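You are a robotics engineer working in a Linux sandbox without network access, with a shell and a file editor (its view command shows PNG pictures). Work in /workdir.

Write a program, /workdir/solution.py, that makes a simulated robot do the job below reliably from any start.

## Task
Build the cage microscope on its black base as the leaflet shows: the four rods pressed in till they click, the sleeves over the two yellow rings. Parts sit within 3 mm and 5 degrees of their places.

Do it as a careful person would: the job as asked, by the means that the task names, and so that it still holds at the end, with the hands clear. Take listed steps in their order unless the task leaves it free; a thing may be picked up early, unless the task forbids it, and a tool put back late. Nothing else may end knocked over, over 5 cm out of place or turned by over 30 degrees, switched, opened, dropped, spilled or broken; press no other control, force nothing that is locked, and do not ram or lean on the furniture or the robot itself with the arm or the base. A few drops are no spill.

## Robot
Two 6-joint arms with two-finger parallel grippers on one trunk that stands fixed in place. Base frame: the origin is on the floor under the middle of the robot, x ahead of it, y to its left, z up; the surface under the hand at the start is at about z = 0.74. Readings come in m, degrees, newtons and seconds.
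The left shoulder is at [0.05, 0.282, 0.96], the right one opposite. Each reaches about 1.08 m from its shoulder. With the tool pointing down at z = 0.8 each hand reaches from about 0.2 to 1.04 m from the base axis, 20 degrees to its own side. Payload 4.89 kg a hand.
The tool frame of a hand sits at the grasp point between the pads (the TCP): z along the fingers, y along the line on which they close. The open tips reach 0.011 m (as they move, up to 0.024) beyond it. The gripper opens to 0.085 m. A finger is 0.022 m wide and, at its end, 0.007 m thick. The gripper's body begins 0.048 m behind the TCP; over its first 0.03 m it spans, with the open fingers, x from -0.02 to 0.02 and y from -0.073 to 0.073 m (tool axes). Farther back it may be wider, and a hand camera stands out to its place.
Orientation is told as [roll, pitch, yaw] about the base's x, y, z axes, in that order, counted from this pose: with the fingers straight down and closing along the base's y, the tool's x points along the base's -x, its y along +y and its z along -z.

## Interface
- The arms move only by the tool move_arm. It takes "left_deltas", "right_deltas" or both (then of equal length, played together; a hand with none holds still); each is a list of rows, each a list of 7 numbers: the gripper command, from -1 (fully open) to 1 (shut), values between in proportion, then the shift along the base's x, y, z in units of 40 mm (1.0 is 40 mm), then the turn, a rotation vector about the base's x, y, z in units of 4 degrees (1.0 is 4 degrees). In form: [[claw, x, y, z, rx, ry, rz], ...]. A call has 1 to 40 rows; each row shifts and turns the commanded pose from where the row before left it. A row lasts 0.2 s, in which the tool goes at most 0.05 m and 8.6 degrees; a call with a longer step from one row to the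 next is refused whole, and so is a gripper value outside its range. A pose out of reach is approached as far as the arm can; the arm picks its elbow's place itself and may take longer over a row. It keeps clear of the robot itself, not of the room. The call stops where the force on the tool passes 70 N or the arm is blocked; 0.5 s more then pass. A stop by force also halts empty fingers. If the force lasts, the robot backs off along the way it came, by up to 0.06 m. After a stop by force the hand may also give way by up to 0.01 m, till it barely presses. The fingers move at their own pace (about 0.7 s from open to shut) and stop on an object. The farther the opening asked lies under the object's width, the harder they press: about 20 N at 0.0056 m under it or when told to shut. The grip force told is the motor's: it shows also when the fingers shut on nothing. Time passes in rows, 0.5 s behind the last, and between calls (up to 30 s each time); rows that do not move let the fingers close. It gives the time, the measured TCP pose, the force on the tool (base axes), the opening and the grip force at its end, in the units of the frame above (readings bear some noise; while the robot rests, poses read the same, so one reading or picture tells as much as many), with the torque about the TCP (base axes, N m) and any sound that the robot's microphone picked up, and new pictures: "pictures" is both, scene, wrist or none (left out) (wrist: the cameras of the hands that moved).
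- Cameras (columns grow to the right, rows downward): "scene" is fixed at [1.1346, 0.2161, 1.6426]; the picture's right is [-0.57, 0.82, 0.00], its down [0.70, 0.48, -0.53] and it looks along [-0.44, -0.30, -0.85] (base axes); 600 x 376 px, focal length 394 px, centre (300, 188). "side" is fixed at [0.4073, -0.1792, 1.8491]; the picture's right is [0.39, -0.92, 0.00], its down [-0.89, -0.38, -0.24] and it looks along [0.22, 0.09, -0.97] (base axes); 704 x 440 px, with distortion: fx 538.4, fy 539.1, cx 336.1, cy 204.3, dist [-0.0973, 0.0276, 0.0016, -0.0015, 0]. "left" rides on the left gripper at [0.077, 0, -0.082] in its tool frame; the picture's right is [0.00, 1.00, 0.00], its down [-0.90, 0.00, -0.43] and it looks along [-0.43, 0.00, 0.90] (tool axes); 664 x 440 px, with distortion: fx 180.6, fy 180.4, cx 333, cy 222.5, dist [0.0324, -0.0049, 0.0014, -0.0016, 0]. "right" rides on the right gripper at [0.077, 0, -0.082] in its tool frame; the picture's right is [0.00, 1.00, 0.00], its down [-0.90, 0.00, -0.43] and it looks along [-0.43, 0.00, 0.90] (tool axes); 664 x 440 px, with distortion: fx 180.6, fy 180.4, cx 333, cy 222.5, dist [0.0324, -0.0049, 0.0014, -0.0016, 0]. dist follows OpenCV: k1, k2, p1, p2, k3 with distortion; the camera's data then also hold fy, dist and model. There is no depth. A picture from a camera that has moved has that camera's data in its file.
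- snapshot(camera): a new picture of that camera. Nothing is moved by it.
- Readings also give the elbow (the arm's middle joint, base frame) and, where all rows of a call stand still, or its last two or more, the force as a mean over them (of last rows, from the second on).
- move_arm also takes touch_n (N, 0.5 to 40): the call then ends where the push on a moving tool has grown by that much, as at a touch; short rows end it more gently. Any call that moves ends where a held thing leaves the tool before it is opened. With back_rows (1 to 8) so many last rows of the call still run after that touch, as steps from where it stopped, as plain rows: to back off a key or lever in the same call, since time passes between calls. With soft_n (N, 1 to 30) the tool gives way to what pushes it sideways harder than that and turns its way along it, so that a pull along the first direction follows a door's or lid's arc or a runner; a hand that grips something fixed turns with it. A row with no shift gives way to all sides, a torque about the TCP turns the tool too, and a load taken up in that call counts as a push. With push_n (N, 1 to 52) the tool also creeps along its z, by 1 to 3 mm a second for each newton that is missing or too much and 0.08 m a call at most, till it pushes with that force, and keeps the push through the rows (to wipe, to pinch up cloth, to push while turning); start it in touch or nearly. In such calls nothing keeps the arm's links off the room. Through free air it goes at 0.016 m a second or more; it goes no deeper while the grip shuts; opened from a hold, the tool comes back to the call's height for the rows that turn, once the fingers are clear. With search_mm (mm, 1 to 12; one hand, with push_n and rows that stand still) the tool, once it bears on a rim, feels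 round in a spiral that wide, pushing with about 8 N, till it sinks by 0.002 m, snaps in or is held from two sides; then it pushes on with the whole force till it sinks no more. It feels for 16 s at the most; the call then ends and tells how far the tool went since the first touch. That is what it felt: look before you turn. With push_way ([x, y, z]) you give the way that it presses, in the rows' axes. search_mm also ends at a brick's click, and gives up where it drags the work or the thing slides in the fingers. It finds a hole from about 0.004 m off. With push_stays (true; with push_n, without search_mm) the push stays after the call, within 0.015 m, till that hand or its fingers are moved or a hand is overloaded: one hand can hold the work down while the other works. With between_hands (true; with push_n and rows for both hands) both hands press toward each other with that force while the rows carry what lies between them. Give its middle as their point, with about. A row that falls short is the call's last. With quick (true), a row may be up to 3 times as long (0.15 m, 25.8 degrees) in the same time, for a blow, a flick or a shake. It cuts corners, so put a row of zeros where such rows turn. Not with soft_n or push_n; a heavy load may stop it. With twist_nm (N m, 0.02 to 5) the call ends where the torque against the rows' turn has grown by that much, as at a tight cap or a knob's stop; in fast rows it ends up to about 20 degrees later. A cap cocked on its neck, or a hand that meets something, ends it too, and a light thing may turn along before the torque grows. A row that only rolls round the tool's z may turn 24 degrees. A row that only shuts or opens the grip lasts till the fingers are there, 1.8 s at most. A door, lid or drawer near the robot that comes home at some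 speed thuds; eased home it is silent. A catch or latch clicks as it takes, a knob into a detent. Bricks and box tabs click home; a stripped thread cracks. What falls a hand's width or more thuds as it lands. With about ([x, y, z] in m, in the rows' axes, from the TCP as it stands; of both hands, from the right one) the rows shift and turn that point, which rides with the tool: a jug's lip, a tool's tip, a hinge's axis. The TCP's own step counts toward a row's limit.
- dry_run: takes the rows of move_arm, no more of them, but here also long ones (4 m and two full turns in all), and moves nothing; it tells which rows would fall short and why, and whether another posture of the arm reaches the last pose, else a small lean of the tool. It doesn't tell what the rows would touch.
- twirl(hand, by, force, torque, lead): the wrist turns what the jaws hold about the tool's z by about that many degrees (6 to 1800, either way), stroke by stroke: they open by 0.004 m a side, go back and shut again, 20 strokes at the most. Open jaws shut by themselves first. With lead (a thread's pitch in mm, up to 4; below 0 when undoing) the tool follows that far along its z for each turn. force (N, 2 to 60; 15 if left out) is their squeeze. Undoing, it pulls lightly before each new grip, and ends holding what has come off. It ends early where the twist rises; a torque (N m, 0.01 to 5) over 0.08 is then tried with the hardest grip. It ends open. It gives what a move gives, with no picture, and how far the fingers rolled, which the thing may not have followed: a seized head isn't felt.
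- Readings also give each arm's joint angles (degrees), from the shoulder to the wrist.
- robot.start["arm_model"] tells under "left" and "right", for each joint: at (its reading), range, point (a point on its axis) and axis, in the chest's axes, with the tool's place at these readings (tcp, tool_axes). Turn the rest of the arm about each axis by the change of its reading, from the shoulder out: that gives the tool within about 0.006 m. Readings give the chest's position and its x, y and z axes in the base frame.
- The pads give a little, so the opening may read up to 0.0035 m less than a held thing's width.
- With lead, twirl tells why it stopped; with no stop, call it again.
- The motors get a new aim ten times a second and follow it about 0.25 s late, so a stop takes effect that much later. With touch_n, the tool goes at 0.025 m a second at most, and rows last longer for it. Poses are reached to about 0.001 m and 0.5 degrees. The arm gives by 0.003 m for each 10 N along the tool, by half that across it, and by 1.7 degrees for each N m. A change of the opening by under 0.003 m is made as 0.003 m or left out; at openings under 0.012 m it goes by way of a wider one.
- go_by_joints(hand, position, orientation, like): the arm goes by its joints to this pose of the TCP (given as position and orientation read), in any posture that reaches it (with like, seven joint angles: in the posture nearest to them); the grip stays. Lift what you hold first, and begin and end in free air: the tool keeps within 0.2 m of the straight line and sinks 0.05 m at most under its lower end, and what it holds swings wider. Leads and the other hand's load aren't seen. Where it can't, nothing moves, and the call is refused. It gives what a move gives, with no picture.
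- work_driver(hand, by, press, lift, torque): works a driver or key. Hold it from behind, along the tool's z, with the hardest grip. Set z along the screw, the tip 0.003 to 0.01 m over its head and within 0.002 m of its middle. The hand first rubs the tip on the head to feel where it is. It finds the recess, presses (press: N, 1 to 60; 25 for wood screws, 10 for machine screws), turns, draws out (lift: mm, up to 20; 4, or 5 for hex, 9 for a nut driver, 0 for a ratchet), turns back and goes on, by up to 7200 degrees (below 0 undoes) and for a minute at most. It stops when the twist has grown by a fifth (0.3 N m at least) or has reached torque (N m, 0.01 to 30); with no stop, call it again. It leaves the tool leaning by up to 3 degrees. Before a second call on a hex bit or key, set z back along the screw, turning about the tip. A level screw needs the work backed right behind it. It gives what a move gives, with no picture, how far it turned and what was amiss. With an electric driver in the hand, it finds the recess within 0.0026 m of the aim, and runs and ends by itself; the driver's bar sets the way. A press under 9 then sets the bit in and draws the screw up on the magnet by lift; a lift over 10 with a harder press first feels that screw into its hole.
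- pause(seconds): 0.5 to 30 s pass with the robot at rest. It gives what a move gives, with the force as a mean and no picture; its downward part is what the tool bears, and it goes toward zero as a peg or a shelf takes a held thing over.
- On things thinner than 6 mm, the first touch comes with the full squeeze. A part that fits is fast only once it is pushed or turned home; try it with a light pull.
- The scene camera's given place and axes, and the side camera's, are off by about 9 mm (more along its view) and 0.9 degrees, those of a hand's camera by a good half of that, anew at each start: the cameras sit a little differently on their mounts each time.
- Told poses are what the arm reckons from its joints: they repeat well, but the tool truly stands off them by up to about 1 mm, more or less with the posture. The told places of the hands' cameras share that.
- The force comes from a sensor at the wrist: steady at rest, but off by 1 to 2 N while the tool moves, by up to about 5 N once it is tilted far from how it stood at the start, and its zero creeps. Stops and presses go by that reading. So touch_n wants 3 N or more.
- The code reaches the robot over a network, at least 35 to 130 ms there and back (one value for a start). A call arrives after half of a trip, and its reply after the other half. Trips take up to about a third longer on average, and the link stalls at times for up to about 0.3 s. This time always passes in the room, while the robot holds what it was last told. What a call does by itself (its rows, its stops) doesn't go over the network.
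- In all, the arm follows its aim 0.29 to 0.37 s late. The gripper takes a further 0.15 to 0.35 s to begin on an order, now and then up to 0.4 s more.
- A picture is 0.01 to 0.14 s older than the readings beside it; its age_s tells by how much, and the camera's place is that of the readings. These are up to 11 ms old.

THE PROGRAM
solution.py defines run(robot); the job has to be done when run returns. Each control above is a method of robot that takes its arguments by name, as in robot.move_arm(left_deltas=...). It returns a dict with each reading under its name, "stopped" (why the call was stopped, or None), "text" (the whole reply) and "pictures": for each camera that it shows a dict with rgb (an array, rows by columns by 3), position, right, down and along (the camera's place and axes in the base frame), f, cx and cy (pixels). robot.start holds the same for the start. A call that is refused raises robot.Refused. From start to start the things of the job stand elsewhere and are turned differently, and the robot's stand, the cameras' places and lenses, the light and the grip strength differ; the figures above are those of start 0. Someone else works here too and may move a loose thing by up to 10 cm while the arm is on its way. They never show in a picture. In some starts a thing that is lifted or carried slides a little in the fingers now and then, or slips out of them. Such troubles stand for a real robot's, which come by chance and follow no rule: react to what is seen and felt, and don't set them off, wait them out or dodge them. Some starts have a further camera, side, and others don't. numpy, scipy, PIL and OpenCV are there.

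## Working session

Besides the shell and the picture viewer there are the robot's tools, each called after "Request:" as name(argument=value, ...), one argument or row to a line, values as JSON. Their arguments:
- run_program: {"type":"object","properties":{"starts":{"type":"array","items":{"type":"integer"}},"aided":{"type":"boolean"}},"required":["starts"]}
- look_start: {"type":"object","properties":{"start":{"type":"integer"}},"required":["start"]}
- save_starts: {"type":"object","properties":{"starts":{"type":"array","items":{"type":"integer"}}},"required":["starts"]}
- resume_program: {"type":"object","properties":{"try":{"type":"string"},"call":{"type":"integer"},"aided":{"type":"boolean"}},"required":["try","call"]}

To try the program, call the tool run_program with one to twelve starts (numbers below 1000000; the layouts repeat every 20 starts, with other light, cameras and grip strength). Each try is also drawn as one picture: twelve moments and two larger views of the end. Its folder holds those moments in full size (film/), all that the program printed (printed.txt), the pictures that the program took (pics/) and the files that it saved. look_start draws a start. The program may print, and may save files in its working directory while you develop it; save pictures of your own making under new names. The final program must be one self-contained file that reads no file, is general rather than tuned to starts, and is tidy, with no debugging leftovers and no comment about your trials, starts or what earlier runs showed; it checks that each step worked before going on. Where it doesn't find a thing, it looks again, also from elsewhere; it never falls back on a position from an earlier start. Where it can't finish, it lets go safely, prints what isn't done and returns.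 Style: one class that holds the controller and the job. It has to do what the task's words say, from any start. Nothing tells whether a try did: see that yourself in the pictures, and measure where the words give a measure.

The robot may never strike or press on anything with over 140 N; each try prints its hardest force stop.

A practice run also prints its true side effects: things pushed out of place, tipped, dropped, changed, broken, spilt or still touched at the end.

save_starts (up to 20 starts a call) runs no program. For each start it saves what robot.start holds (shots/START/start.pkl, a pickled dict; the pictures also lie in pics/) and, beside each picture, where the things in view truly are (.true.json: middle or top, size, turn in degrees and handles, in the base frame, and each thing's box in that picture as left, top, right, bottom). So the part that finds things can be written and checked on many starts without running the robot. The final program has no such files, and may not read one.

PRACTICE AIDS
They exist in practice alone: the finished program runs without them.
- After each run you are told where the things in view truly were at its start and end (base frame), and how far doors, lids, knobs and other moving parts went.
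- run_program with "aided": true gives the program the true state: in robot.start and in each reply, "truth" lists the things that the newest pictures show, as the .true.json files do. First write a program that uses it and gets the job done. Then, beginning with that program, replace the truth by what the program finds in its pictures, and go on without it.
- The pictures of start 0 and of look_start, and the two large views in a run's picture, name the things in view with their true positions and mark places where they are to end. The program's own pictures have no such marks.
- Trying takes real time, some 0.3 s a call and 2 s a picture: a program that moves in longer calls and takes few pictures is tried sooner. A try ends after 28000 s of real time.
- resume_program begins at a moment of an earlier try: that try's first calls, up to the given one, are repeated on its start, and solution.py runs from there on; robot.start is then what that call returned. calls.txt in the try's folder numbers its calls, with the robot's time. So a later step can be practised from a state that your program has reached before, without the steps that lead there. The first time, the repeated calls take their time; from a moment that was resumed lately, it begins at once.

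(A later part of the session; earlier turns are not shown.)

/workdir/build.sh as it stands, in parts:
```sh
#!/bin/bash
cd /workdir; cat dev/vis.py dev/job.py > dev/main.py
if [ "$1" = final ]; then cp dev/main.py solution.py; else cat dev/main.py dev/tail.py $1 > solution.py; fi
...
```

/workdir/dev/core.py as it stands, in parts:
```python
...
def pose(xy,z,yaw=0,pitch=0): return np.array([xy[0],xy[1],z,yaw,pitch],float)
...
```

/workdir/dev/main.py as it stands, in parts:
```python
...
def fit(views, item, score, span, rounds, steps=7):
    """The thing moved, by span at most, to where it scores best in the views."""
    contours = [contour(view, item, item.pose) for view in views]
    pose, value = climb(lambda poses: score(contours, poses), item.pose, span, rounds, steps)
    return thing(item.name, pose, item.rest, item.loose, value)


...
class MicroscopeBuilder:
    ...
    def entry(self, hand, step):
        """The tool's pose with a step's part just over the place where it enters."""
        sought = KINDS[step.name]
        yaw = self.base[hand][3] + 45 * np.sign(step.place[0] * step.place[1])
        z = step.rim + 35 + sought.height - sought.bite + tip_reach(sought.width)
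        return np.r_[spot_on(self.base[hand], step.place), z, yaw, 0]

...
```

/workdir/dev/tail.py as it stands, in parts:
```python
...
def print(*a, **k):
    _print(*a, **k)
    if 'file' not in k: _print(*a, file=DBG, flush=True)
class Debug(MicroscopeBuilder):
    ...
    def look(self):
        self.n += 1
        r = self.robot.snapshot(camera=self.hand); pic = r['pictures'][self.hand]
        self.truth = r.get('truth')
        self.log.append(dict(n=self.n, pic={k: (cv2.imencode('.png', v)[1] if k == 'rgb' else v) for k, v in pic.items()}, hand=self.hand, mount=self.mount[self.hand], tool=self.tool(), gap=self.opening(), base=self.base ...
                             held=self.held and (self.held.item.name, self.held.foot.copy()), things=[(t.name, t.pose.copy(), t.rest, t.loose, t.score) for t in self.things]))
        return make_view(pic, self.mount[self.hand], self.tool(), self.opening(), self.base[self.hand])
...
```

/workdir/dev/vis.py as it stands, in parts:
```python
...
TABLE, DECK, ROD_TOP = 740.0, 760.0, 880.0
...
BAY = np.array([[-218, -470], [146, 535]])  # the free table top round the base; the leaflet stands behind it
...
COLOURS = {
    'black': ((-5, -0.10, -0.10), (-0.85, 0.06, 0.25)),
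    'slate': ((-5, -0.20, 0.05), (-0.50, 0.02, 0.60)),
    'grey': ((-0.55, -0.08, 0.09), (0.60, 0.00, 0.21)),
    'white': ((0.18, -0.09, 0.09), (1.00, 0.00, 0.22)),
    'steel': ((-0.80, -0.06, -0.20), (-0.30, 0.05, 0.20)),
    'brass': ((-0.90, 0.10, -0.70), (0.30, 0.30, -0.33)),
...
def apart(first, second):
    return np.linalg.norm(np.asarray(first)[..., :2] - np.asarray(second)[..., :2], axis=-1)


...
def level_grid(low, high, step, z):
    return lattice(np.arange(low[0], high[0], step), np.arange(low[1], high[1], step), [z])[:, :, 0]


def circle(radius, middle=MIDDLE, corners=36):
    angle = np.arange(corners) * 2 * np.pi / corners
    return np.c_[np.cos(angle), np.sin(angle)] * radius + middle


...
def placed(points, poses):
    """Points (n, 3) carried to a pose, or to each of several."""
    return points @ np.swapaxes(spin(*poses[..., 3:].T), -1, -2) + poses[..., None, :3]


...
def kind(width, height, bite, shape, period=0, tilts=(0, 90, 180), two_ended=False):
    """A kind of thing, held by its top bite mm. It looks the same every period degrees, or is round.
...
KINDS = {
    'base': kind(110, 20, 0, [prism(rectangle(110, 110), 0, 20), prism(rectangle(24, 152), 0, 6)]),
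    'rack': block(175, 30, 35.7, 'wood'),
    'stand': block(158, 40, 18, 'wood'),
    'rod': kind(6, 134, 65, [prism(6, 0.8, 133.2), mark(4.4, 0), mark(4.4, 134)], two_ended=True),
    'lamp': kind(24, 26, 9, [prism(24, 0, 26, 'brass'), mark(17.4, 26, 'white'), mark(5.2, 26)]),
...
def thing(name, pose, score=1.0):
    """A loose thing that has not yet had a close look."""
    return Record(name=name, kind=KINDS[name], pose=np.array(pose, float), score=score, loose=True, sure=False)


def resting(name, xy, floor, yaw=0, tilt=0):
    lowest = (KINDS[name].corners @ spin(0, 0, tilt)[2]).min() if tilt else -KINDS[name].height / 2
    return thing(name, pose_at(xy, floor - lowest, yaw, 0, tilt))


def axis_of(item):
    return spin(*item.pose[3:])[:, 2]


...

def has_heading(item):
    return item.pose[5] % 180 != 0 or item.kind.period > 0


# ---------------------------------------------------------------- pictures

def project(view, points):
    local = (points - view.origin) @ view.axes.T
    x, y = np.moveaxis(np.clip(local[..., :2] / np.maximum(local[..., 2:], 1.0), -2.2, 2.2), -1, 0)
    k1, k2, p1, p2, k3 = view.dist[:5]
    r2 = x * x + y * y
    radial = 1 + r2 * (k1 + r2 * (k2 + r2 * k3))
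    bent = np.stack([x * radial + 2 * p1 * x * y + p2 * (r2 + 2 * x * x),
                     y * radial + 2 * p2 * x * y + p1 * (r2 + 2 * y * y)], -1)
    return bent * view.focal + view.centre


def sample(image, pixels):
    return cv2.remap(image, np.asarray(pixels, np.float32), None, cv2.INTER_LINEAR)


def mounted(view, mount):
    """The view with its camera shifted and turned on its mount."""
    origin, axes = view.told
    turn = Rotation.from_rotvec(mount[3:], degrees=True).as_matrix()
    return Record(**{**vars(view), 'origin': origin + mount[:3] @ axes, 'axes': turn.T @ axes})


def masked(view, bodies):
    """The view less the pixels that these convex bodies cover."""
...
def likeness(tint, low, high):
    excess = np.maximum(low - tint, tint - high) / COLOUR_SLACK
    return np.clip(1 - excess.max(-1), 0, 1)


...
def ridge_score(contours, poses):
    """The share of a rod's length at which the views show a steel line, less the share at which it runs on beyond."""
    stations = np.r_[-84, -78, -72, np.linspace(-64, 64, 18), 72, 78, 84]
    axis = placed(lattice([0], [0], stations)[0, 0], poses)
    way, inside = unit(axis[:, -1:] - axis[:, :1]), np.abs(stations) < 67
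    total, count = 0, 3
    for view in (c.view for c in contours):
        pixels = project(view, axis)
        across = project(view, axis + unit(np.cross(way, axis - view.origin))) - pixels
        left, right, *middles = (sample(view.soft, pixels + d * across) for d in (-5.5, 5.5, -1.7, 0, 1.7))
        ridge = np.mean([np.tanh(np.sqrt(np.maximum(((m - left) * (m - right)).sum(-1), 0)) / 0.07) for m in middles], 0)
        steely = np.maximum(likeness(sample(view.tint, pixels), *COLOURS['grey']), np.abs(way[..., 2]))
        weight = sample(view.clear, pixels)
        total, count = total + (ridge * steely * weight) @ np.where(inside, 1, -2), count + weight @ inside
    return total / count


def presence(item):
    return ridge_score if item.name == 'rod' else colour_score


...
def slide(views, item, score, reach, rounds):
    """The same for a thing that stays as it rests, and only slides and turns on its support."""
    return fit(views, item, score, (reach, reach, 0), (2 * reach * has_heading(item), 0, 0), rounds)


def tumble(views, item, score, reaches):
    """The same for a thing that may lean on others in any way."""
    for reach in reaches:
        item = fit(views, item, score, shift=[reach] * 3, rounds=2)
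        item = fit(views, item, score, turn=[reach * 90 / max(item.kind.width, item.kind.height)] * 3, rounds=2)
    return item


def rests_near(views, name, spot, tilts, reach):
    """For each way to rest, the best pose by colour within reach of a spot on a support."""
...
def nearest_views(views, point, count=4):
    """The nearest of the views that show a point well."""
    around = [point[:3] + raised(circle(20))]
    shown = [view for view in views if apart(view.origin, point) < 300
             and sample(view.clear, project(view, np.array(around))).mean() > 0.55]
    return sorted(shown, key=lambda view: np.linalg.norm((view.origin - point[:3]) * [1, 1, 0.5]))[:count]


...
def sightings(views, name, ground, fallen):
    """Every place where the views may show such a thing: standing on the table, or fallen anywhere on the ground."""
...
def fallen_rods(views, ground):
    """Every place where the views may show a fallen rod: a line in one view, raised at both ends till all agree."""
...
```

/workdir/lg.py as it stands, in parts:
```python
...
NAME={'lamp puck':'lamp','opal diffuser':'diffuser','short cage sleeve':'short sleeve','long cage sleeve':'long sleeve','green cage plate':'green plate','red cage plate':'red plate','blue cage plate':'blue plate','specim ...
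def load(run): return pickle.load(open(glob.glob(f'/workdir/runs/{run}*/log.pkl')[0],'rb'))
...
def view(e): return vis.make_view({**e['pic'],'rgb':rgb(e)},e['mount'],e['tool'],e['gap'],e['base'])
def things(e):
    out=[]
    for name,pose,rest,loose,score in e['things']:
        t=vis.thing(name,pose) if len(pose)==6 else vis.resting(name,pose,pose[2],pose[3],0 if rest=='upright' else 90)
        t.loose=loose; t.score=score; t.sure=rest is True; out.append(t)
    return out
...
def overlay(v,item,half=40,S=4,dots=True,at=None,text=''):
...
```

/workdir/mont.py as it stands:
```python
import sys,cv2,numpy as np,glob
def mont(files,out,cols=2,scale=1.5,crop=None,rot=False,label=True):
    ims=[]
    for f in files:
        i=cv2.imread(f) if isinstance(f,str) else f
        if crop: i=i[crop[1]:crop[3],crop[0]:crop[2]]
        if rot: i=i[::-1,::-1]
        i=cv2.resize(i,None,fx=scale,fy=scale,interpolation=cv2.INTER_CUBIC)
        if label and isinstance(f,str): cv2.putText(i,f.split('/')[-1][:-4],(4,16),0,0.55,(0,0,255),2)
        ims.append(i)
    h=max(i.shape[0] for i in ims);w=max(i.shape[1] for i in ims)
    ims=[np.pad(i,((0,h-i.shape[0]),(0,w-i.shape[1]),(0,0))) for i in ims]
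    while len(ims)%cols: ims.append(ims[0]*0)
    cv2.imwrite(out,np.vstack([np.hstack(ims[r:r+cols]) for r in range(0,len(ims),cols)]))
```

View /workdir/start0/pics/000_side.png

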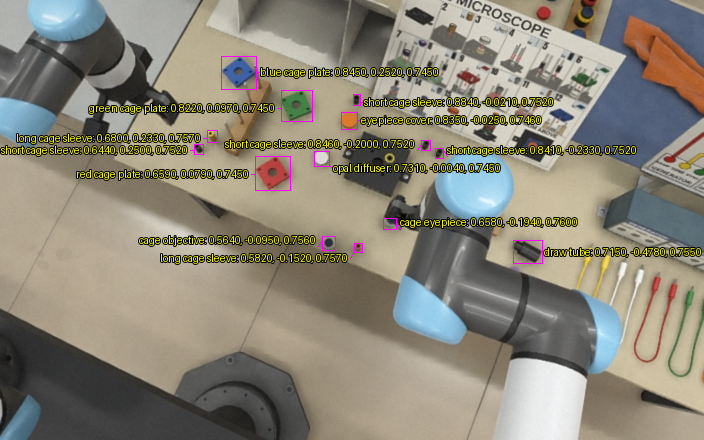

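```bash
cd /workdir && python3 - <<'E'
import re
s=open('dev/vis.py').read()
s=s.replace("""    'steel': ((""","""    'rod': ((-0.60, -0.08, 0.00), (0.60, 0.02, 0.21)),
    'steel': ((""")
s=s.replace("""steely = np.maximum(likeness(sample(view.tint, pixels), *COLOURS['grey']), np.abs(way[..., 2]))""",
"""steely = np.maximum(likeness(sample(view.tint, pixels), *COLOURS['rod']), np.abs(way[..., 2]) > 0.95)""")
s=s.replace('''    """A loose thing that has not yet had a close look."""
    return Record(name=name, kind=KINDS[name], pose=np.array(pose, float), score=score, loose=True, sure=False)''','''    return Record(name=name, kind=KINDS[name], pose=np.array(pose, float), score=score, loose=True)''')
s=s.replace('''def has_heading(item):
    return item.pose[5] % 180 != 0 or item.kind.period > 0
''','''def has_heading(item):
    return item.pose[5] % 180 != 0 or item.kind.period > 0


def bodies_of(things):
    return [placed(solid, item.pose) for item in things for solid in item.kind.solids]


def height_map(things, base, margin):
    """A function that tells how high the things and the room stand at points, all grown sideways by the margin."""
    corner, cell = base[:2] - [500, 800], 2.0
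    x, y, _ = np.moveaxis(level_grid((-500, -800), (500, 800), cell, 0), -1, 0)
    heights = TABLE + np.clip(1.5 * (x - BAY[1, 0]), 0, 270)
    heights[(x > BAY[1, 0] + 40) & (y > 100)] = TABLE + 270
    heights[y < BAY[0, 1]] = np.where(x > 55, TABLE + 140, TABLE + 14)[y < BAY[0, 1]]
    for body in bodies_of(things):
        outline = cv2.convexHull(((body[:, :2] - corner) / cell)[:, ::-1].round().astype(np.int32))
        cover = cv2.fillConvexPoly(np.zeros(heights.shape, np.uint8), outline, 1)
        heights = np.maximum(heights, cover * body[:, 2].max())
    size = 2 * int(margin / cell) + 1
    heights = cv2.dilate(heights, cv2.getStructuringElement(cv2.MORPH_ELLIPSE, (size, size)))

    def height_at(points):
        index = np.clip(((points[..., :2] - corner) / cell).round().astype(int), 0, np.array(heights.shape) - 1)
        return heights[index[..., 0], index[..., 1]]
    return height_at
''')
open('dev/vis.py','w').write(s)
E
cat > w1.py <<'E'
from lg import *
from vis import *
import time
cv2.setNumThreads(1)
def cases():
    out=[]
    for run in ('022_start21','022_start28','022_start34','022_start37'):
        L=load(run)
        for i,e in enumerate(L):
            if e['tag'][:1]==['close'] and L[i-1]['tag'][:1]==['drop']:
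                name,p=e['tag'][1:3]
                tr=None
                if name!='rod':
                    tr=[t for x in L[i-3:i+3] for t in x['truth'] if NAME[t['name']]==name and np.linalg.norm(np.array(t['centre'])*1e3-p)<8]
                    tr=tr[-1] if tr else None
                out.append(dict(run=run,name=name,p=p,truth=tr,far=L[i-3:i],close=[x for x in L[i:i+3] if x['tag'][:1]==['close']]))
    return out
SUP=lambda t: t.name in('base','rack','stand') or 'plate' in t.name
def prep(c,which):
    T=things(c['far'][0]); B=c['far'][0]['base']
    V=[masked(view(e),bodies_of([t for t in T if not SUP(t)])) for e in c[which]]
    g=level_grid(*(BAY+B[:2]),2.5,TABLE); g[...,2]=height_map([t for t in T if SUP(t)],B,0)(g)
    return T,B,V,g
def one(c):
    T,B,V,g=prep(c,'far'); t=time.time()
    S=sorted(fallen_rods(V,g) if c['name']=='rod' else sightings(V,c['name'],g,True),key=lambda t:-t.score); t=time.time()-t
    K=[]
    for s in S:
        if all(apart(s.pose,k.pose)>20 for k in K): K.append(s)
    rank=[i for i,k in enumerate(K) if apart(k.pose,c['p'])<20]
    return c['run'][-2:],c['far'][0]['n'],c['name'],(c['p']-[*B[:2],740]).round().tolist(),c['truth'] and c['truth']['tilt'],'rank',rank[:1],[(round(float(k.score),2),int(apart(k.pose,c['p'])),int(k.pose[5])) for k in K[:4]],round(t,1),K
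if __name__=='__main__':
    from multiprocessing import Pool
    R=Pool(2).map(one,cases())
    for r in R: print(*r[:-1])
    pickle.dump([[(k.pose,k.score) for k in r[-1]] for r in R],open('hunch.pkl','wb'))
E
export OMP_NUM_THREADS=1 OPENBLAS_NUM_THREADS=1; time python3 w1.py
```

```text
21 62 lamp [-38.0, 22.0, 32.0] 90 rank [0] [(0.63, 2, 90), (0.27, 269, 90), (0.24, 272, 90), (0.0, 202, 0)] 1.5
21 85 diffuser [112.0, -175.0, 5.0] 180 rank [0] [(0.61, 1, 0), (0.49, 170, 90), (0.48, 100, 90), (0.41, 54, 90)] 1.1
21 111 rod [14.0, 207.0, 70.0] None rank [] [(0.69, 76, 82), (0.52, 235, 53), (0.45, 143, 2), (0.39, 151, 68)] 4.1
21 136 rod [-42.0, -28.0, 70.0] None rank [] [(0.86, 76, 90), (0.74, 179, 90), (0.63, 215, 93), (0.59, 177, 100)] 3.4
21 161 rod [4.0, 100.0, 70.0] None rank [] [(0.86, 114, 90), (0.72, 163, 89), (0.72, 163, 97), (0.69, 186, 95)] 6.4
21 186 rod [-28.0, -15.0, 70.0] None rank [] [(0.86, 57, 88), (0.79, 160, 88), (0.76, 284, 95), (0.73, 182, 88)] 4.3
21 209 short sleeve [10.0, 8.0, 32.0] 0 rank [0] [(0.63, 15, 90), (0.44, 48, 90), (0.42, 170, 0), (0.4, 28, 90)] 6.6
21 232 short sleeve [166.0, 303.0, 10.0] 91 rank [] [(0.92, 339, 90), (0.51, 363, 90), (0.48, 356, 90), (0.41, 414, 90)] 4.0
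21 256 green plate [-7.0, 231.0, 15.0] 164 rank [0] [(0.86, 1, 0)] 0.5
21 280 cell [-13.0, 7.0, 27.0] 0 rank [0] [(0.96, 0, 0), (0.0, 141, 0), (0.0, 170, 0), (0.0, 141, 0)] 2.6
21 303 short sleeve [71.0, -83.0, 7.0] 90 rank [0] [(0.77, 0, 90), (0.63, 105, 90), (0.55, 132, 90), (0.52, 151, 0)] 6.9
21 333 red plate [-108.0, 74.0, 5.0] 0 rank [0] [(0.84, 0, 0)] 0.6
21 357 objective [7.0, 163.0, 12.0] 79 rank [2] [(0.59, 178, 79), (0.56, 196, 79), (0.49, 1, 79), (0.25, 229, 180)] 2.2
21 381 long sleeve [-127.0, 203.0, 7.0] 90 rank [0] [(0.92, 1, 90), (0.9, 45, 90), (0.45, 209, 90), (0.32, 99, 90)] 1.6
21 425 eyepiece [-27.0, 142.0, 15.0] 90 rank [0] [(0.54, 0, 90), (0.5, 197, 90), (0.49, 215, 90), (0.47, 292, 90)] 2.6
21 449 cover [-127.0, -151.0, 6.0] 0 rank [0] [(0.76, 0, 0)] 0.2
28 271 cell [-80.0, -67.0, 7.0] 0 rank [0] [(0.95, 0, 61)] 0.6
28 296 short sleeve [104.0, 182.0, 7.0] 90 rank [0] [(0.78, 8, 0), (0.62, 221, 90), (0.48, 182, 90), (0.47, 163, 90)] 3.3
28 319 short sleeve [-122.0, -1.0, 7.0] 90 rank [0] [(0.89, 1, 90), (0.59, 343, 90), (0.35, 164, 90), (0.34, 108, 0)] 4.6
28 342 red plate [-153.0, 179.0, 27.0] 90 rank [0] [(0.93, 0, 90)] 0.4
28 366 objective [18.0, -146.0, 12.0] 79 rank [7] [(0.52, 180, 79), (0.51, 137, 79), (0.46, 178, 79), (0.42, 134, 79)] 4.0
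28 390 long sleeve [-91.0, 174.0, 7.0] 90 rank [0] [(0.91, 0, 90), (0.5, 303, 90), (0.45, 119, 90), (0.33, 159, 90)] 1.3
28 414 long sleeve [-124.0, 125.0, 7.0] 90 rank [0] [(0.9, 0, 90), (0.89, 59, 90), (0.52, 265, 90), (0.39, 253, 90)] 2.0
28 461 eyepiece [121.0, -264.0, 15.0] 90 rank [0] [(0.72, 7, 90), (0.58, 173, 90), (0.51, 69, 90), (0.4, 99, 90)] 3.5
34 62 lamp [9.0, -281.0, 12.0] 90 rank [0] [(0.54, 3, 90), (0.14, 68, 90), (0.0, 215, 0), (0.0, 161, 0)] 1.2
34 86 diffuser [40.0, -192.0, 5.0] 180 rank [0] [(0.92, 1, 180), (0.67, 267, 90), (0.61, 212, 90), (0.59, 174, 90)] 1.3
34 112 rod [17.0, 29.0, 70.0] None rank [] [(0.66, 55, 74), (0.64, 223, 87), (0.63, 121, 90), (0.62, 160, 95)] 3.8
34 137 rod [-11.0, 216.0, 70.0] None rank [] [(0.84, 74, 89), (0.58, 50, 111), (0.57, 194, 106), (0.38, 265, 57)] 3.7
34 162 rod [39.0, 82.0, 70.0] None rank [] [(0.82, 157, 90), (0.7, 60, 104), (0.69, 62, 105), (0.64, 124, 91)] 5.6
34 187 rod [-9.0, 130.0, 71.0] None rank [] [(0.79, 89, 89), (0.72, 191, 85), (0.64, 81, 79), (0.62, 129, 76)] 6.7
34 222 green plate [-132.0, 298.0, 27.0] 90 rank [0] [(0.82, 0, 90)] 0.4
34 246 cell [-90.0, -54.0, 7.0] 0 rank [0] [(0.92, 1, 0), (0.0, 189, 0)] 1.0
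34 289 objective [-69.0, 119.0, 12.0] 79 rank [5] [(0.63, 245, 79), (0.56, 329, 79), (0.51, 324, 79), (0.44, 174, 79)] 4.2
34 313 long sleeve [-53.0, 198.0, 7.0] 90 rank [0] [(0.96, 1, 90), (0.34, 125, 90), (0.3, 158, 90), (0.25, 308, 90)] 1.0
34 337 long sleeve [192.0, 308.0, 10.0] 90 rank [] [(0.92, 299, 90), (0.31, 162, 90), (0.27, 119, 90), (0.23, 474, 90)] 1.2
34 360 blue plate [-86.0, 126.0, 5.0] 180 rank [0] [(0.96, 0, 0)] 0.6
34 384 eyepiece [102.0, -108.0, 15.0] 90 rank [0] [(0.65, 2, 90), (0.58, 144, 90), (0.57, 104, 180), (0.55, 103, 90)] 4.5
34 408 cover [-47.0, 120.0, 12.0] 20 rank [0] [(0.84, 1, 0)] 0.3
37 146 rod [-49.0, 120.0, 70.0] None rank [] [(0.79, 224, 93), (0.63, 148, 87), (0.58, 130, 0), (0.43, 122, 10)] 3.4
37 171 rod [24.0, -17.0, 152.0] None rank [] [(0.85, 98, 105), (0.81, 178, 90), (0.74, 116, 77), (0.6, 170, 89)] 5.9
37 194 short sleeve [17.0, 145.0, 7.0] 90 rank [0] [(0.83, 1, 90), (0.53, 168, 90), (0.48, 101, 0), (0.41, 184, 90)] 6.0
37 218 short sleeve [-35.0, 227.0, 7.0] 90 rank [0] [(0.83, 2, 90), (0.76, 99, 90), (0.69, 171, 90), (0.61, 268, 90)] 3.3
37 276 short sleeve [-30.0, -108.0, 7.0] 90 rank [0] [(0.82, 0, 90), (0.75, 258, 90), (0.57, 333, 90), (0.46, 98, 0)] 5.4
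37 300 short sleeve [41.0, 192.0, 12.0] 180 rank [] [(0.84, 81, 90), (0.75, 52, 0), (0.59, 160, 90), (0.47, 195, 90)] 2.0
37 323 red plate [-96.0, 204.0, 5.0] 180 rank [0] [(0.95, 2, 0)] 0.6
37 347 objective [-17.0, 34.0, 36.0] 0 rank [3] [(0.52, 170, 79), (0.48, 189, 79), (0.48, 231, 79), (0.48, 1, 0)] 3.7
37 371 long sleeve [95.0, 22.0, 7.0] 90 rank [0] [(0.89, 0, 90), (0.36, 87, 90), (0.33, 261, 0), (0.31, 107, 90)] 1.4
37 407 draw tube [-118.0, -163.0, 15.0] 90 rank [0] [(0.88, 1, 90), (0.48, 196, 90), (0.4, 152, 180), (0.36, 199, 90)] 6.5
37 431 eyepiece [-35.0, -203.0, 31.0] 59 rank [0] [(0.51, 5, 0), (0.49, 168, 90), (0.2, 105, 180), (0.18, 138, 0)] 2.0
37 454 cover [-90.0, -167.0, 6.0] 180 rank [0] [(0.96, 0, 0)] 0.2
real	1m20.244s
user	2m28.177s
sys	0m0.991s
```

```bash
cd /workdir && cat > w2.py <<'E'
from w1 import *
C=cases(); H=pickle.load(open('hunch.pkl','rb')); ims=[]
for c,K in zip(C,H):
    if c['name'] not in('objective','eyepiece') : continue
    T,B,V,g=prep(c,'far')
    for pose,score in K[:8 if c['name']=='objective' else 3]:
        it=thing(c['name'],pose,score); near=nearest_views(V,pose)
        r=fit(near,it,edge_score,(2,2,0),(6*has_heading(it),0,0),2)
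        ims.append(overlay(near[0],it,30,2,False,text=f"{score:.2f} {r.score:.2f} d{int(apart(pose,c['p']))}"))
mont(ims,'v/a.png',11,1)
E
python3 w2.py
```

```text
(no output)
```

View /workdir/v/a.png

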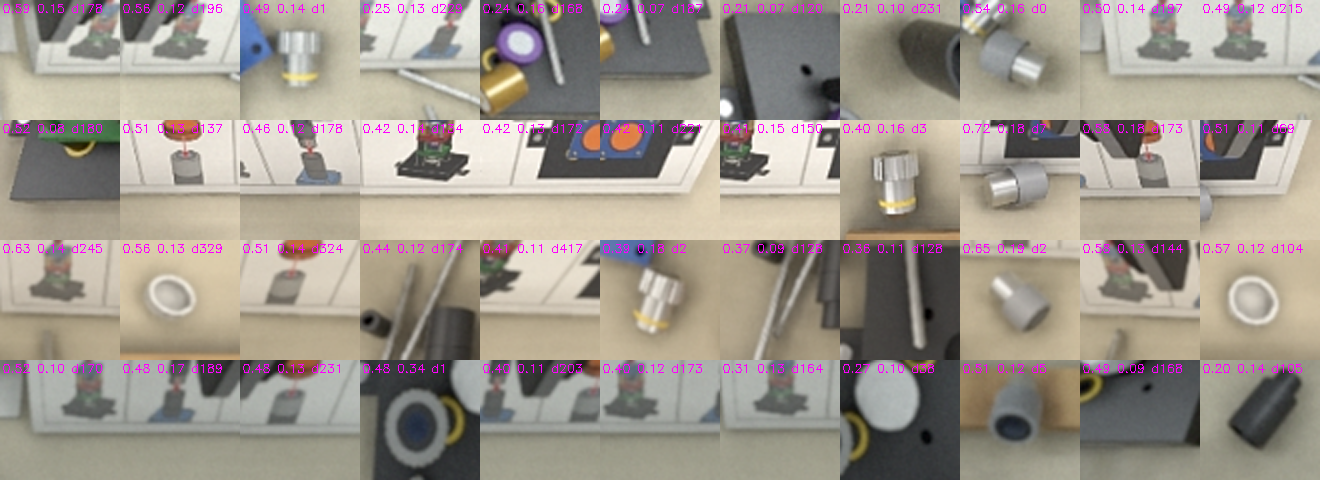

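```bash
cd /workdir && cat > w2.py <<'E'
from w1 import *
C=cases(); H=pickle.load(open('hunch.pkl','rb')); ims=[]
for c,K in zip(C,H):
    if c['name'] not in('objective','eyepiece','diffuser','rod','draw tube') : continue
    B=c['far'][0]['base']
    print(c['name'],[(round(float(s),2),int(p[0]-B[0]),int(placed(KINDS[c['name']].corners,p)[:,0].max()-B[0]),int(p[1]-B[1])) for p,s in K[:6]])
E
python3 w2.py
```

```text
diffuser [(0.61, 113, 128, -174), (0.49, 150, 166, -8), (0.48, 149, 165, -81), (0.41, 147, 157, -133), (0.39, 146, 157, -261), (0.27, 145, 153, -193)]
rod [(0.69, 78, 135, 247), (0.52, 126, 135, 0), (0.45, -43, -39, 75), (0.39, -20, -8, 355), (0.36, -41, -38, 36), (0.34, 5, 71, 49)]
rod [(0.86, 32, 98, -10), (0.74, 135, 141, 0), (0.63, 134, 138, -151), (0.59, 135, 140, -42), (0.52, 134, 137, -71), (0.49, 75, 135, 242)]
rod [(0.86, 31, 97, -10), (0.72, 133, 140, 0), (0.72, 77, 135, 246), (0.69, 100, 156, 259), (0.66, 93, 99, -118), (0.58, 135, 140, -71)]
rod [(0.86, 29, 95, -15), (0.79, 131, 137, 4), (0.76, 80, 137, 248), (0.73, 115, 181, 98), (0.69, 100, 136, -75), (0.55, 108, 121, -24)]
objective [(0.59, 146, 159, 51), (0.56, 146, 159, 24), (0.49, 6, 25, 164), (0.25, 139, 152, -24), (0.24, -23, -4, -2), (0.24, -49, -36, -15)]
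eyepiece [(0.54, -26, -7, 142), (0.5, 146, 162, 47), (0.49, 146, 163, 14), (0.47, 147, 165, -92), (0.29, -22, -8, -29), (0.18, 151, 165, -13)]
objective [(0.52, -44, -29, 23), (0.51, 146, 161, -98), (0.46, 146, 161, -22), (0.42, 147, 161, -182), (0.42, 145, 160, -261), (0.42, 145, 160, -326)]
eyepiece [(0.72, 127, 141, -268), (0.58, 147, 166, -93), (0.51, 147, 165, -328), (0.4, 147, 164, -168), (0.34, 16, 39, -152), (0.34, -43, -29, 15)]
diffuser [(0.92, 39, 55, -192), (0.67, 144, 150, 53), (0.61, 144, 152, -6), (0.59, 144, 151, -52), (0.58, 146, 157, -134), (0.31, 134, 149, -178)]
rod [(0.66, 72, 136, 30), (0.64, 0, 2, -193), (0.63, 136, 141, 8), (0.62, 133, 142, -82), (0.57, -48, -44, -194), (0.54, 130, 135, -227)]
rod [(0.84, -79, -13, 187), (0.58, -53, 8, 189), (0.57, 41, 105, 28), (0.38, 23, 71, -46), (0.32, 51, 116, 73), (0.29, -177, -128, 144)]
rod [(0.82, -77, -11, 188), (0.7, 70, 135, 30), (0.69, 96, 158, 106), (0.64, 135, 140, 3), (0.45, 107, 117, -11), (0.41, -51, -47, -2)]
rod [(0.79, -79, -13, 184), (0.72, 133, 142, 3), (0.64, 71, 134, 116), (0.62, 71, 136, 29), (0.55, 40, 102, 28), (0.51, -55, -42, -112)]
objective [(0.63, 159, 171, 30), (0.56, 35, 51, -192), (0.51, 152, 167, -117), (0.44, 105, 125, 111), (0.41, 147, 162, -237), (0.39, -66, -47, 118)]
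eyepiece [(0.65, 104, 126, -107), (0.58, 159, 179, 24), (0.57, 39, 53, -191), (0.55, 157, 175, -21), (0.5, 156, 176, -93), (0.49, 155, 173, -115)]
rod [(0.79, 141, 150, 2), (0.63, 95, 161, 150), (0.58, 23, 28, 11), (0.43, 66, 77, 159), (0.41, 91, 154, -3), (0.34, -53, -49, -21)]
rod [(0.85, -69, -8, -47), (0.81, 91, 157, 148), (0.74, 138, 151, 3), (0.6, -2, 0, -184), (0.52, 45, 75, -36), (0.34, 109, 169, 130)]
objective [(0.52, 152, 165, 47), (0.48, 153, 171, -48), (0.48, 154, 169, -122), (0.48, -16, -3, 32), (0.4, 153, 168, -77), (0.4, 153, 167, 5)]
draw tube [(0.88, -119, -91, -163), (0.48, 26, 42, -30), (0.4, -1, 13, -64), (0.36, -24, 3, 12), (0.28, -56, -40, -30), (0.28, 17, 32, -49)]
eyepiece [(0.51, -40, -26, -203), (0.49, -44, -28, -34), (0.2, -129, -114, -156), (0.18, 3, 17, -69)]
```

```bash
cd /workdir && cat >> dev/vis.py <<'E'


def refine(views, item):
    """A resting thing's exact place, by its edges."""
    for reach in (2.5, 1.0):
        item = slide(views, item, edge_score, reach, 2)
    return item


def identify(views, hunch, floors):
    """The pose that best explains close views of a hunch: at rest on one of the floors, or leaning."""
    if hunch.name == 'rod':
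        rough = [fit(views, resting('rod', hunch.pose, z, hunch.pose[3], 90), ridge_score, (8, 8, 0), (6, 0, 0), 3) for z in floors]
        starts = [hunch]
    else:
        rough = starts = [item for z in floors for item in
                          rests_near(views, hunch.name, np.r_[hunch.pose[:2], z], hunch.kind.tilts, 15)]
    resting_so = [refine(views, item) for item in rough]
    leaning = [tumble(views, tumble(views, item, presence(item), (8, 6, 4)), edge_score, (3, 2, 1)) for item in starts]
    ranked = []
    for item, trust in [*product(resting_so, [1]), *product(leaning, [0.9])]:
        gain = fit(views, item, edge_gain).score
        item.score = fit(views, item, presence(item)).score
        ranked.append((trust * gain * item.score, gain, trust, item))
    return sorted(ranked, key=lambda entry: -entry[0])
E
cat > w3.py <<'E'
from w1 import *
C=cases(); H=pickle.load(open('hunch.pkl','rb'))
def one(i):
    c=C[i]; K=[k for k in H[i] if apart(k[0],c['p'])<20]
    if c['name']=='rod' or not K or len(c['close'])<3: return None
    T,B,V,g=prep(c,'close'); h=thing(c['name'],*K[0]); t=time.time()
    hm=height_map([t for t in T if SUP(t)],B,0)
    floors=np.unique(hm(np.vstack([h.pose[:2]+circle(12),h.pose[:2]])).round())
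    R=identify(V,h,floors); t=time.time()-t
    b=R[0][-1]; tilt=np.degrees(np.arccos(axis_of(b)[2])); tt=c['truth']['tilt'] if c['truth'] else -1
    if b.kind.two_ended: tilt=min(tilt,180-tilt); tt=min(tt,180-tt)
    err=b.pose[:3]-c['p']; bad=np.linalg.norm(err)>2.5 or abs(tilt-tt)>8
    print(i,c['run'][-2:],c['name'],'BAD' if bad else '',err,int(tilt),tt,[(int(g),round(float(it.score),2),int(np.degrees(np.arccos(axis_of(it)[2]))),'RL'[tr<1]) for v,g,tr,it in R[:4]],round(t),flush=True)
    return i,bad,[(v,g,tr,it.pose,it.score) for v,g,tr,it in R]
if __name__=='__main__':
    from multiprocessing import Pool
    R=[r for r in Pool(2).map(one,range(len(C)),1) if r]
    pickle.dump(R,open('ident.pkl','wb'))
E
export OMP_NUM_THREADS=1 OPENBLAS_NUM_THREADS=1; time python3 w3.py | sort -n
```

```text
0 21 lamp  [ 0.6  1.6 -0.9] 90 90 [(85, 0.63, 90, 'L'), (83, 0.57, 89, 'R'), (27, 0.39, 16, 'L'), (23, 0.4, 160, 'L')] 2
1 21 diffuser  [ 0.5  1.1 -0.3] 180 180 [(87, 0.85, 180, 'R'), (82, 0.82, 176, 'L'), (47, 0.84, 0, 'R'), (31, 0.71, 89, 'L')] 1
6 21 short sleeve  [-1.8  0.2  0.5] 0 0 [(44, 0.56, 0, 'R'), (40, 0.46, 12, 'L'), (27, 0.54, 112, 'L'), (24, 0.52, 90, 'R')] 1
8 21 green plate  [-1.2  0.3 -0.5] 15 16 [(189, 0.88, 15, 'L'), (189, 0.87, 15, 'L'), (94, 0.58, 0, 'R'), (50, 0.38, 0, 'R')] 4
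9 21 cell  [0.3 0.8 0.5] 0 0 [(93, 0.87, 0, 'R'), (94, 0.87, 1, 'L'), (87, 0.86, 174, 'L'), (80, 0.75, 17, 'L')] 3
10 21 short sleeve  [-0.7  0.9  0. ] 90 90 [(58, 0.74, 90, 'R'), (58, 0.76, 91, 'L'), (8, 0.47, 6, 'L'), (4, 0.45, 0, 'R')] 1
11 21 red plate  [-1.4  0.1  0. ] 0 0 [(160, 0.86, 0, 'R'), (163, 0.91, 0, 'L'), (-1, 0.27, 104, 'L'), (-28, 0.17, 90, 'R')] 2
12 21 objective  [-2.  -0.5  1. ] 79 79 [(19, 0.38, 79, 'R'), (21, 0.35, 82, 'L'), (20, 0.33, 10, 'L'), (9, 0.19, 176, 'L')] 2
13 21 long sleeve  [-1.4  0.   0. ] 90 90 [(53, 0.92, 90, 'R'), (53, 0.92, 89, 'L'), (11, 0.25, 9, 'L'), (4, 0.26, 0, 'R')] 1
14 21 eyepiece  [-1.6  0.5 -0.9] 89 90 [(43, 0.58, 89, 'R'), (44, 0.57, 90, 'L'), (2, 0.33, 174, 'L'), (2, 0.32, 12, 'L')] 2
15 21 cover  [-0.  1.  0.] 0 0 [(23, 0.61, 0, 'R'), (20, 0.59, 16, 'L'), (10, 0.59, 180, 'R'), (10, 0.4, 161, 'L')] 1
16 28 cell  [ 0.3 -0.2  0.5] 0 0 [(73, 0.96, 0, 'R'), (70, 0.95, 5, 'L'), (47, 0.96, 178, 'L'), (36, 0.44, 180, 'R')] 3
17 28 short sleeve  [-1.   0.7  0. ] 89 90 [(63, 0.85, 89, 'R'), (63, 0.85, 93, 'L'), (48, 0.84, 47, 'L'), (13, 0.45, 0, 'R')] 1
18 28 short sleeve  [-0.9  0.2  0. ] 90 90 [(81, 0.88, 90, 'R'), (82, 0.88, 88, 'L'), (21, 0.39, 11, 'L'), (9, 0.37, 0, 'R')] 1
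19 28 red plate  [-0.8  0.3  0. ] 90 90 [(194, 0.82, 90, 'R'), (195, 0.85, 89, 'L'), (-11, 0.16, 6, 'L'), (-17, 0.13, 0, 'R')] 2
20 28 objective  [ 0.7 -0.6  1. ] 79 79 [(36, 0.34, 79, 'R'), (38, 0.3, 84, 'L'), (32, 0.11, 176, 'L'), (13, 0.2, 28, 'L')] 2
21 28 long sleeve  [0. 1. 0.] 89 90 [(60, 0.9, 89, 'R'), (60, 0.9, 89, 'L'), (23, 0.04, 37, 'L'), (6, 0.1, 0, 'R')] 1
22 28 long sleeve  [-0.8  0.7  0. ] 89 90 [(55, 0.88, 89, 'R'), (55, 0.88, 90, 'L'), (24, 0.47, 27, 'L'), (0, 0.07, 0, 'R')] 1
23 28 eyepiece  [ 0.9 -0.3 -0.9] 90 90 [(54, 0.43, 90, 'R'), (37, 0.42, 81, 'L'), (11, 0.32, 178, 'L'), (15, 0.23, 44, 'L')] 2
24 34 lamp  [-0.6  0.6  0. ] 90 90 [(48, 0.61, 90, 'R'), (49, 0.58, 92, 'L'), (33, 0.49, 13, 'L'), (29, 0.4, 0, 'R')] 1
25 34 diffuser  [ 0.   0.6 -0.3] 180 180 [(102, 0.92, 180, 'R'), (103, 0.93, 179, 'L'), (55, 0.92, 0, 'R'), (57, 0.93, 1, 'L')] 1
30 34 green plate  [ 0.3 -0.5  0. ] 89 90 [(136, 0.71, 89, 'R'), (137, 0.7, 89, 'L'), (-13, 0.21, 8, 'L'), (-19, 0.15, 0, 'R')] 2
31 34 cell  [-0.1  0.6  0.5] 0 0 [(39, 0.91, 0, 'R'), (38, 0.89, 7, 'L'), (26, 0.57, 42, 'L'), (24, 0.41, 180, 'R')] 3
32 34 objective  [0.6 0.4 1. ] 79 79 [(26, 0.33, 79, 'R'), (26, 0.36, 73, 'L'), (21, 0.32, 8, 'L'), (10, 0.24, 177, 'L')] 2
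33 34 long sleeve  [ 0.7 -0.9  0. ] 90 90 [(51, 0.91, 90, 'R'), (51, 0.91, 89, 'L'), (14, 0.31, 20, 'L'), (1, 0.17, 0, 'R')] 1
35 34 blue plate  [ 0.3 -0.5  0. ] 0 0 [(211, 0.93, 0, 'R'), (212, 0.93, 0, 'L'), (-5, 0.3, 86, 'L'), (-21, 0.16, 89, 'R')] 2
36 34 eyepiece  [ 0.2  0.2 -0.9] 90 90 [(33, 0.62, 90, 'R'), (33, 0.63, 89, 'L'), (-12, 0.13, 180, 'R'), (-11, 0.25, 165, 'L')] 2
37 34 cover  [-0.2 -0.5  0.1] 19 20 [(41, 0.76, 19, 'L'), (42, 0.73, 163, 'L'), (40, 0.56, 0, 'R'), (33, 0.69, 43, 'L')] 1
40 37 short sleeve  [ 0.8 -0.4  0. ] 90 90 [(74, 0.79, 90, 'R'), (75, 0.8, 90, 'L'), (28, 0.48, 15, 'L'), (11, 0.26, 0, 'R')] 1
41 37 short sleeve  [ 1.  -0.8  0. ] 89 90 [(86, 0.75, 89, 'R'), (82, 0.77, 96, 'L'), (25, 0.47, 22, 'L'), (16, 0.31, 0, 'R')] 1
42 37 short sleeve  [-1.   0.1  0. ] 90 90 [(46, 0.62, 90, 'R'), (46, 0.62, 89, 'L'), (17, 0.38, 10, 'L'), (13, 0.27, 0, 'R')] 1
44 37 red plate  [ 1.5 -1.2  0. ] 0 0 [(200, 0.94, 0, 'R'), (200, 0.91, 0, 'L'), (-9, 0.21, 89, 'L'), (-28, 0.23, 90, 'R')] 2
45 37 objective  [ 0.9 -0.3 -1.2] 3 0 [(112, 0.27, 3, 'L'), (40, 0.37, 79, 'R'), (54, 0.19, 0, 'R'), (56, 0.16, 73, 'L')] 2
46 37 long sleeve  [-0.4 -0.2  0. ] 90 90 [(39, 0.91, 90, 'R'), (39, 0.91, 89, 'L'), (10, 0.38, 6, 'L'), (8, 0.35, 0, 'R')] 1
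47 37 draw tube  [-1.1 -0.3 -0.1] 90 90 [(145, 0.82, 90, 'R'), (148, 0.84, 91, 'L'), (-6, 0.19, 22, 'L'), (-12, 0.2, 174, 'L')] 2
48 37 eyepiece  [-0.4 -1.2  0.4] 62 59 [(81, 0.57, 62, 'L'), (10, 0.35, 90, 'R'), (9, 0.33, 0, 'R'), (16, 0.22, 14, 'L')] 5
49 37 cover  [ 0.2 -0.5 -0.9] 180 180 [(64, 0.92, 180, 'R'), (65, 0.64, 169, 'L'), (48, 0.32, 6, 'L'), (30, 0.41, 0, 'R')] 1
real	0m36.324s
user	1m9.949s
sys	0m0.542s
```

```bash
cd /workdir && cat > w4.py <<'E'
from w1 import *
C=cases(); H=pickle.load(open('hunch.pkl','rb'))
def one(i):
    c=C[i]; out=[]
    if len(c['close'])<3: return out
    T,B,V,g=prep(c,'close'); hm=height_map([t for t in T if SUP(t)],B,0)
    if c['name']=='rod': K=[('rod',k) for k in H[i] if apart(k[0],c['p'])<90 and k[1]>.3]
    else: K=[(H_c['name'],k) for j,H_c in enumerate(C) if H_c['run']==c['run'] and H_c['name']!='rod' and j<=i and j>i-4 for k in H[j] if 25<apart(k[0],c['p'])<70 and k[1]>.25 and k[0][0]<B[0]+130 and apart(k[0],H_c['p'])>25]
    for name,k in K[:3]:
        h=thing(name,*k)
        floors=np.unique(hm(np.vstack([h.pose[:2]+circle(12),h.pose[:2]])).round())
        v,gain,tr,b=identify(V,h,floors)[0]
        print(i,name,round(float(k[1]),2),'->',int(gain),round(float(b.score),2),'per px',round(float(fit(V,b,edge_score).score),2),'RL'[tr<1],b.pose-[*B[:2],740,0,0,0],flush=True)
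        out.append(overlay(V[1],b,70 if name=='rod' else 50,2 if name!='rod' else 1.43,True,text=f'{i} {name} {gain:.0f} {b.score:.2f}'))
    return out
if __name__=='__main__':
    from multiprocessing import Pool
    mont([im for r in Pool(2).map(one,range(len(C)),1) for im in r],'v/a.png',7,1)
E
export OMP_NUM_THREADS=1 OPENBLAS_NUM_THREADS=1; time python3 w4.py | sort -n
```

```text
2 rod 0.69 -> 60 0.58 per px 0.2 L [  75.9  244.9    7.3 -147.5    9.    81.2]
3 rod 0.86 -> 150 0.78 per px 0.31 R [  29.8  -10.    23.  -179.2    0.    90. ]
4 rod 0.36 -> -3 0.01 per px 0.09 L [ 23.2 160.9  44.1  46.5  16.5 127.1]
4 rod 0.43 -> 12 0.38 per px 0.12 L [  89.6   96.7    5.1 -179.1  -13.7   90.7]
5 rod 0.86 -> 151 0.79 per px 0.31 R [  29.5  -14.9   23.  -178.5    0.    90. ]
6 short sleeve 0.36 -> 15 0.29 per px 0.15 L [ 43.8  49.7  12.9 166.8  19.7 112.3]
6 short sleeve 0.4 -> 24 0.68 per px 0.17 L [  1.    4.5  19.7  22.4  -2.6 115.7]
6 short sleeve 0.44 -> 33 0.3 per px 0.2 L [ 47.1 -29.9  19.2  88.4  16.8  95.8]
8 short sleeve 0.28 -> 13 0.04 per px 0.14 L [ 21.9 224.8  16.3  -9.6   3.1   1.4]
8 short sleeve 0.4 -> -6 0.05 per px 0.07 L [-61.3 273.8   3.5  44.6   1.7  11. ]
9 short sleeve 0.36 -> 17 0.48 per px 0.15 L [ 49.5  42.1  14.6  77.7  42.7 101.8]
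9 short sleeve 0.4 -> 17 0.41 per px 0.15 L [ 37.1  -4.7  22.5 183.1  22.3  87.1]
9 short sleeve 0.44 -> 25 0.51 per px 0.17 L [ 50.4 -42.   13.  101.6  84.   79.2]
10 short sleeve 0.37 -> 31 0.37 per px 0.18 L [ 43.  -24.3  21.1   6.  -73.4  96.7]
10 short sleeve 0.51 -> 25 0.26 per px 0.16 L [  6.1 -23.1  41.6 -37.2  28.8 -37.7]
12 short sleeve 0.38 -> 10 0.03 per px 0.13 L [ -4.7 205.7  22.   64.8  27.6  23. ]
13 long sleeve 0.9 -> 27 0.91 per px 0.2 R [-101.1  240.9    7.   179.9    0.    90. ]
18 short sleeve 0.39 -> 25 0.5 per px 0.2 L [-49.  -22.4   4.1 262.6  62.6 104.4]
22 long sleeve 0.89 -> 55 0.94 per px 0.25 R [-90.8 174.8   7.   40.1   0.   90. ]
26 rod 0.38 -> 27 0.11 per px 0.13 L [-53.6  -6.8  33.5  88.2   3.4  80.8]
26 rod 0.66 -> 66 0.49 per px 0.2 L [  73.7   29.2   18.8 -183.3  -11.7   74.9]
27 rod 0.58 -> 61 0.46 per px 0.18 R [-61.5 190.2   3.  187.9   0.   90. ]
27 rod 0.84 -> 99 0.61 per px 0.22 R [-82.3 190.2   3.    8.1   0.   90. ]
28 rod 0.34 -> -6 0.12 per px 0.09 L [ -7.8  78.5  78.4 -29.8  -3.4  55.3]
28 rod 0.69 -> 57 0.32 per px 0.21 R [102.3 102.8   3.  -16.9   0.   90. ]
28 rod 0.7 -> 92 0.55 per px 0.23 L [ 73.5  30.7  20.5   2.3  -3.1 103.5]
29 rod 0.5 -> 84 0.6 per px 0.21 R [-56.1 188.    3.  188.2   0.   90. ]
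29 rod 0.64 -> 37 0.49 per px 0.16 R [ 68.7 125.9   3.   -3.4   0.   90. ]
29 rod 0.79 -> 127 0.64 per px 0.26 R [-81.7 184.5   3.    8.1   0.   90. ]
35 long sleeve 0.92 -> -2 0.0 per px 0.09 R [-87.9 127.8  17.5   0.    0.    0. ]
37 long sleeve 0.92 -> 8 0.02 per px 0.12 R [-48.  143.2   7.  185.2   0.   90. ]
39 rod 0.31 -> 66 0.23 per px 0.23 R [-11.3 -32.2  23.  193.8   0.   90. ]
39 rod 0.52 -> 5 0.15 per px 0.11 R [  35.4  -28.     3.  -132.     0.    90. ]
42 short sleeve 0.37 -> 22 0.38 per px 0.16 L [ -3.5 -65.6  20.5   5.7  22.8  81.6]
43 short sleeve 0.75 -> 84 0.82 per px 0.33 R [ 17.2 144.9   7.  160.2   0.   90. ]
43 short sleeve 0.75 -> 84 0.82 per px 0.33 R [ 17.2 144.9   7.  160.6   0.   90. ]
43 short sleeve 0.76 -> 84 0.82 per px 0.33 R [ 17.7 144.6   7.  340.5   0.   90. ]
44 short sleeve 0.57 -> 83 0.76 per px 0.36 R [-33.7 227.2   7.   62.5   0.   90. ]
44 short sleeve 0.84 -> 82 0.76 per px 0.36 R [-33.6 227.1   7.   62.5   0.   90. ]
45 short sleeve 0.34 -> 12 0.38 per px 0.15 L [ 49.7  42.8  13.6 283.1 -66.  101.5]
45 short sleeve 0.34 -> 17 0.27 per px 0.16 L [-42.9  22.   23.3 225.3 -54.5 108.5]
45 short sleeve 0.35 -> 8 0.19 per px 0.13 L [-18.6  -9.   17.3 102.4 -32.2 114.2]
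real	0m20.783s
user	0m37.075s
sys	0m0.846s
```

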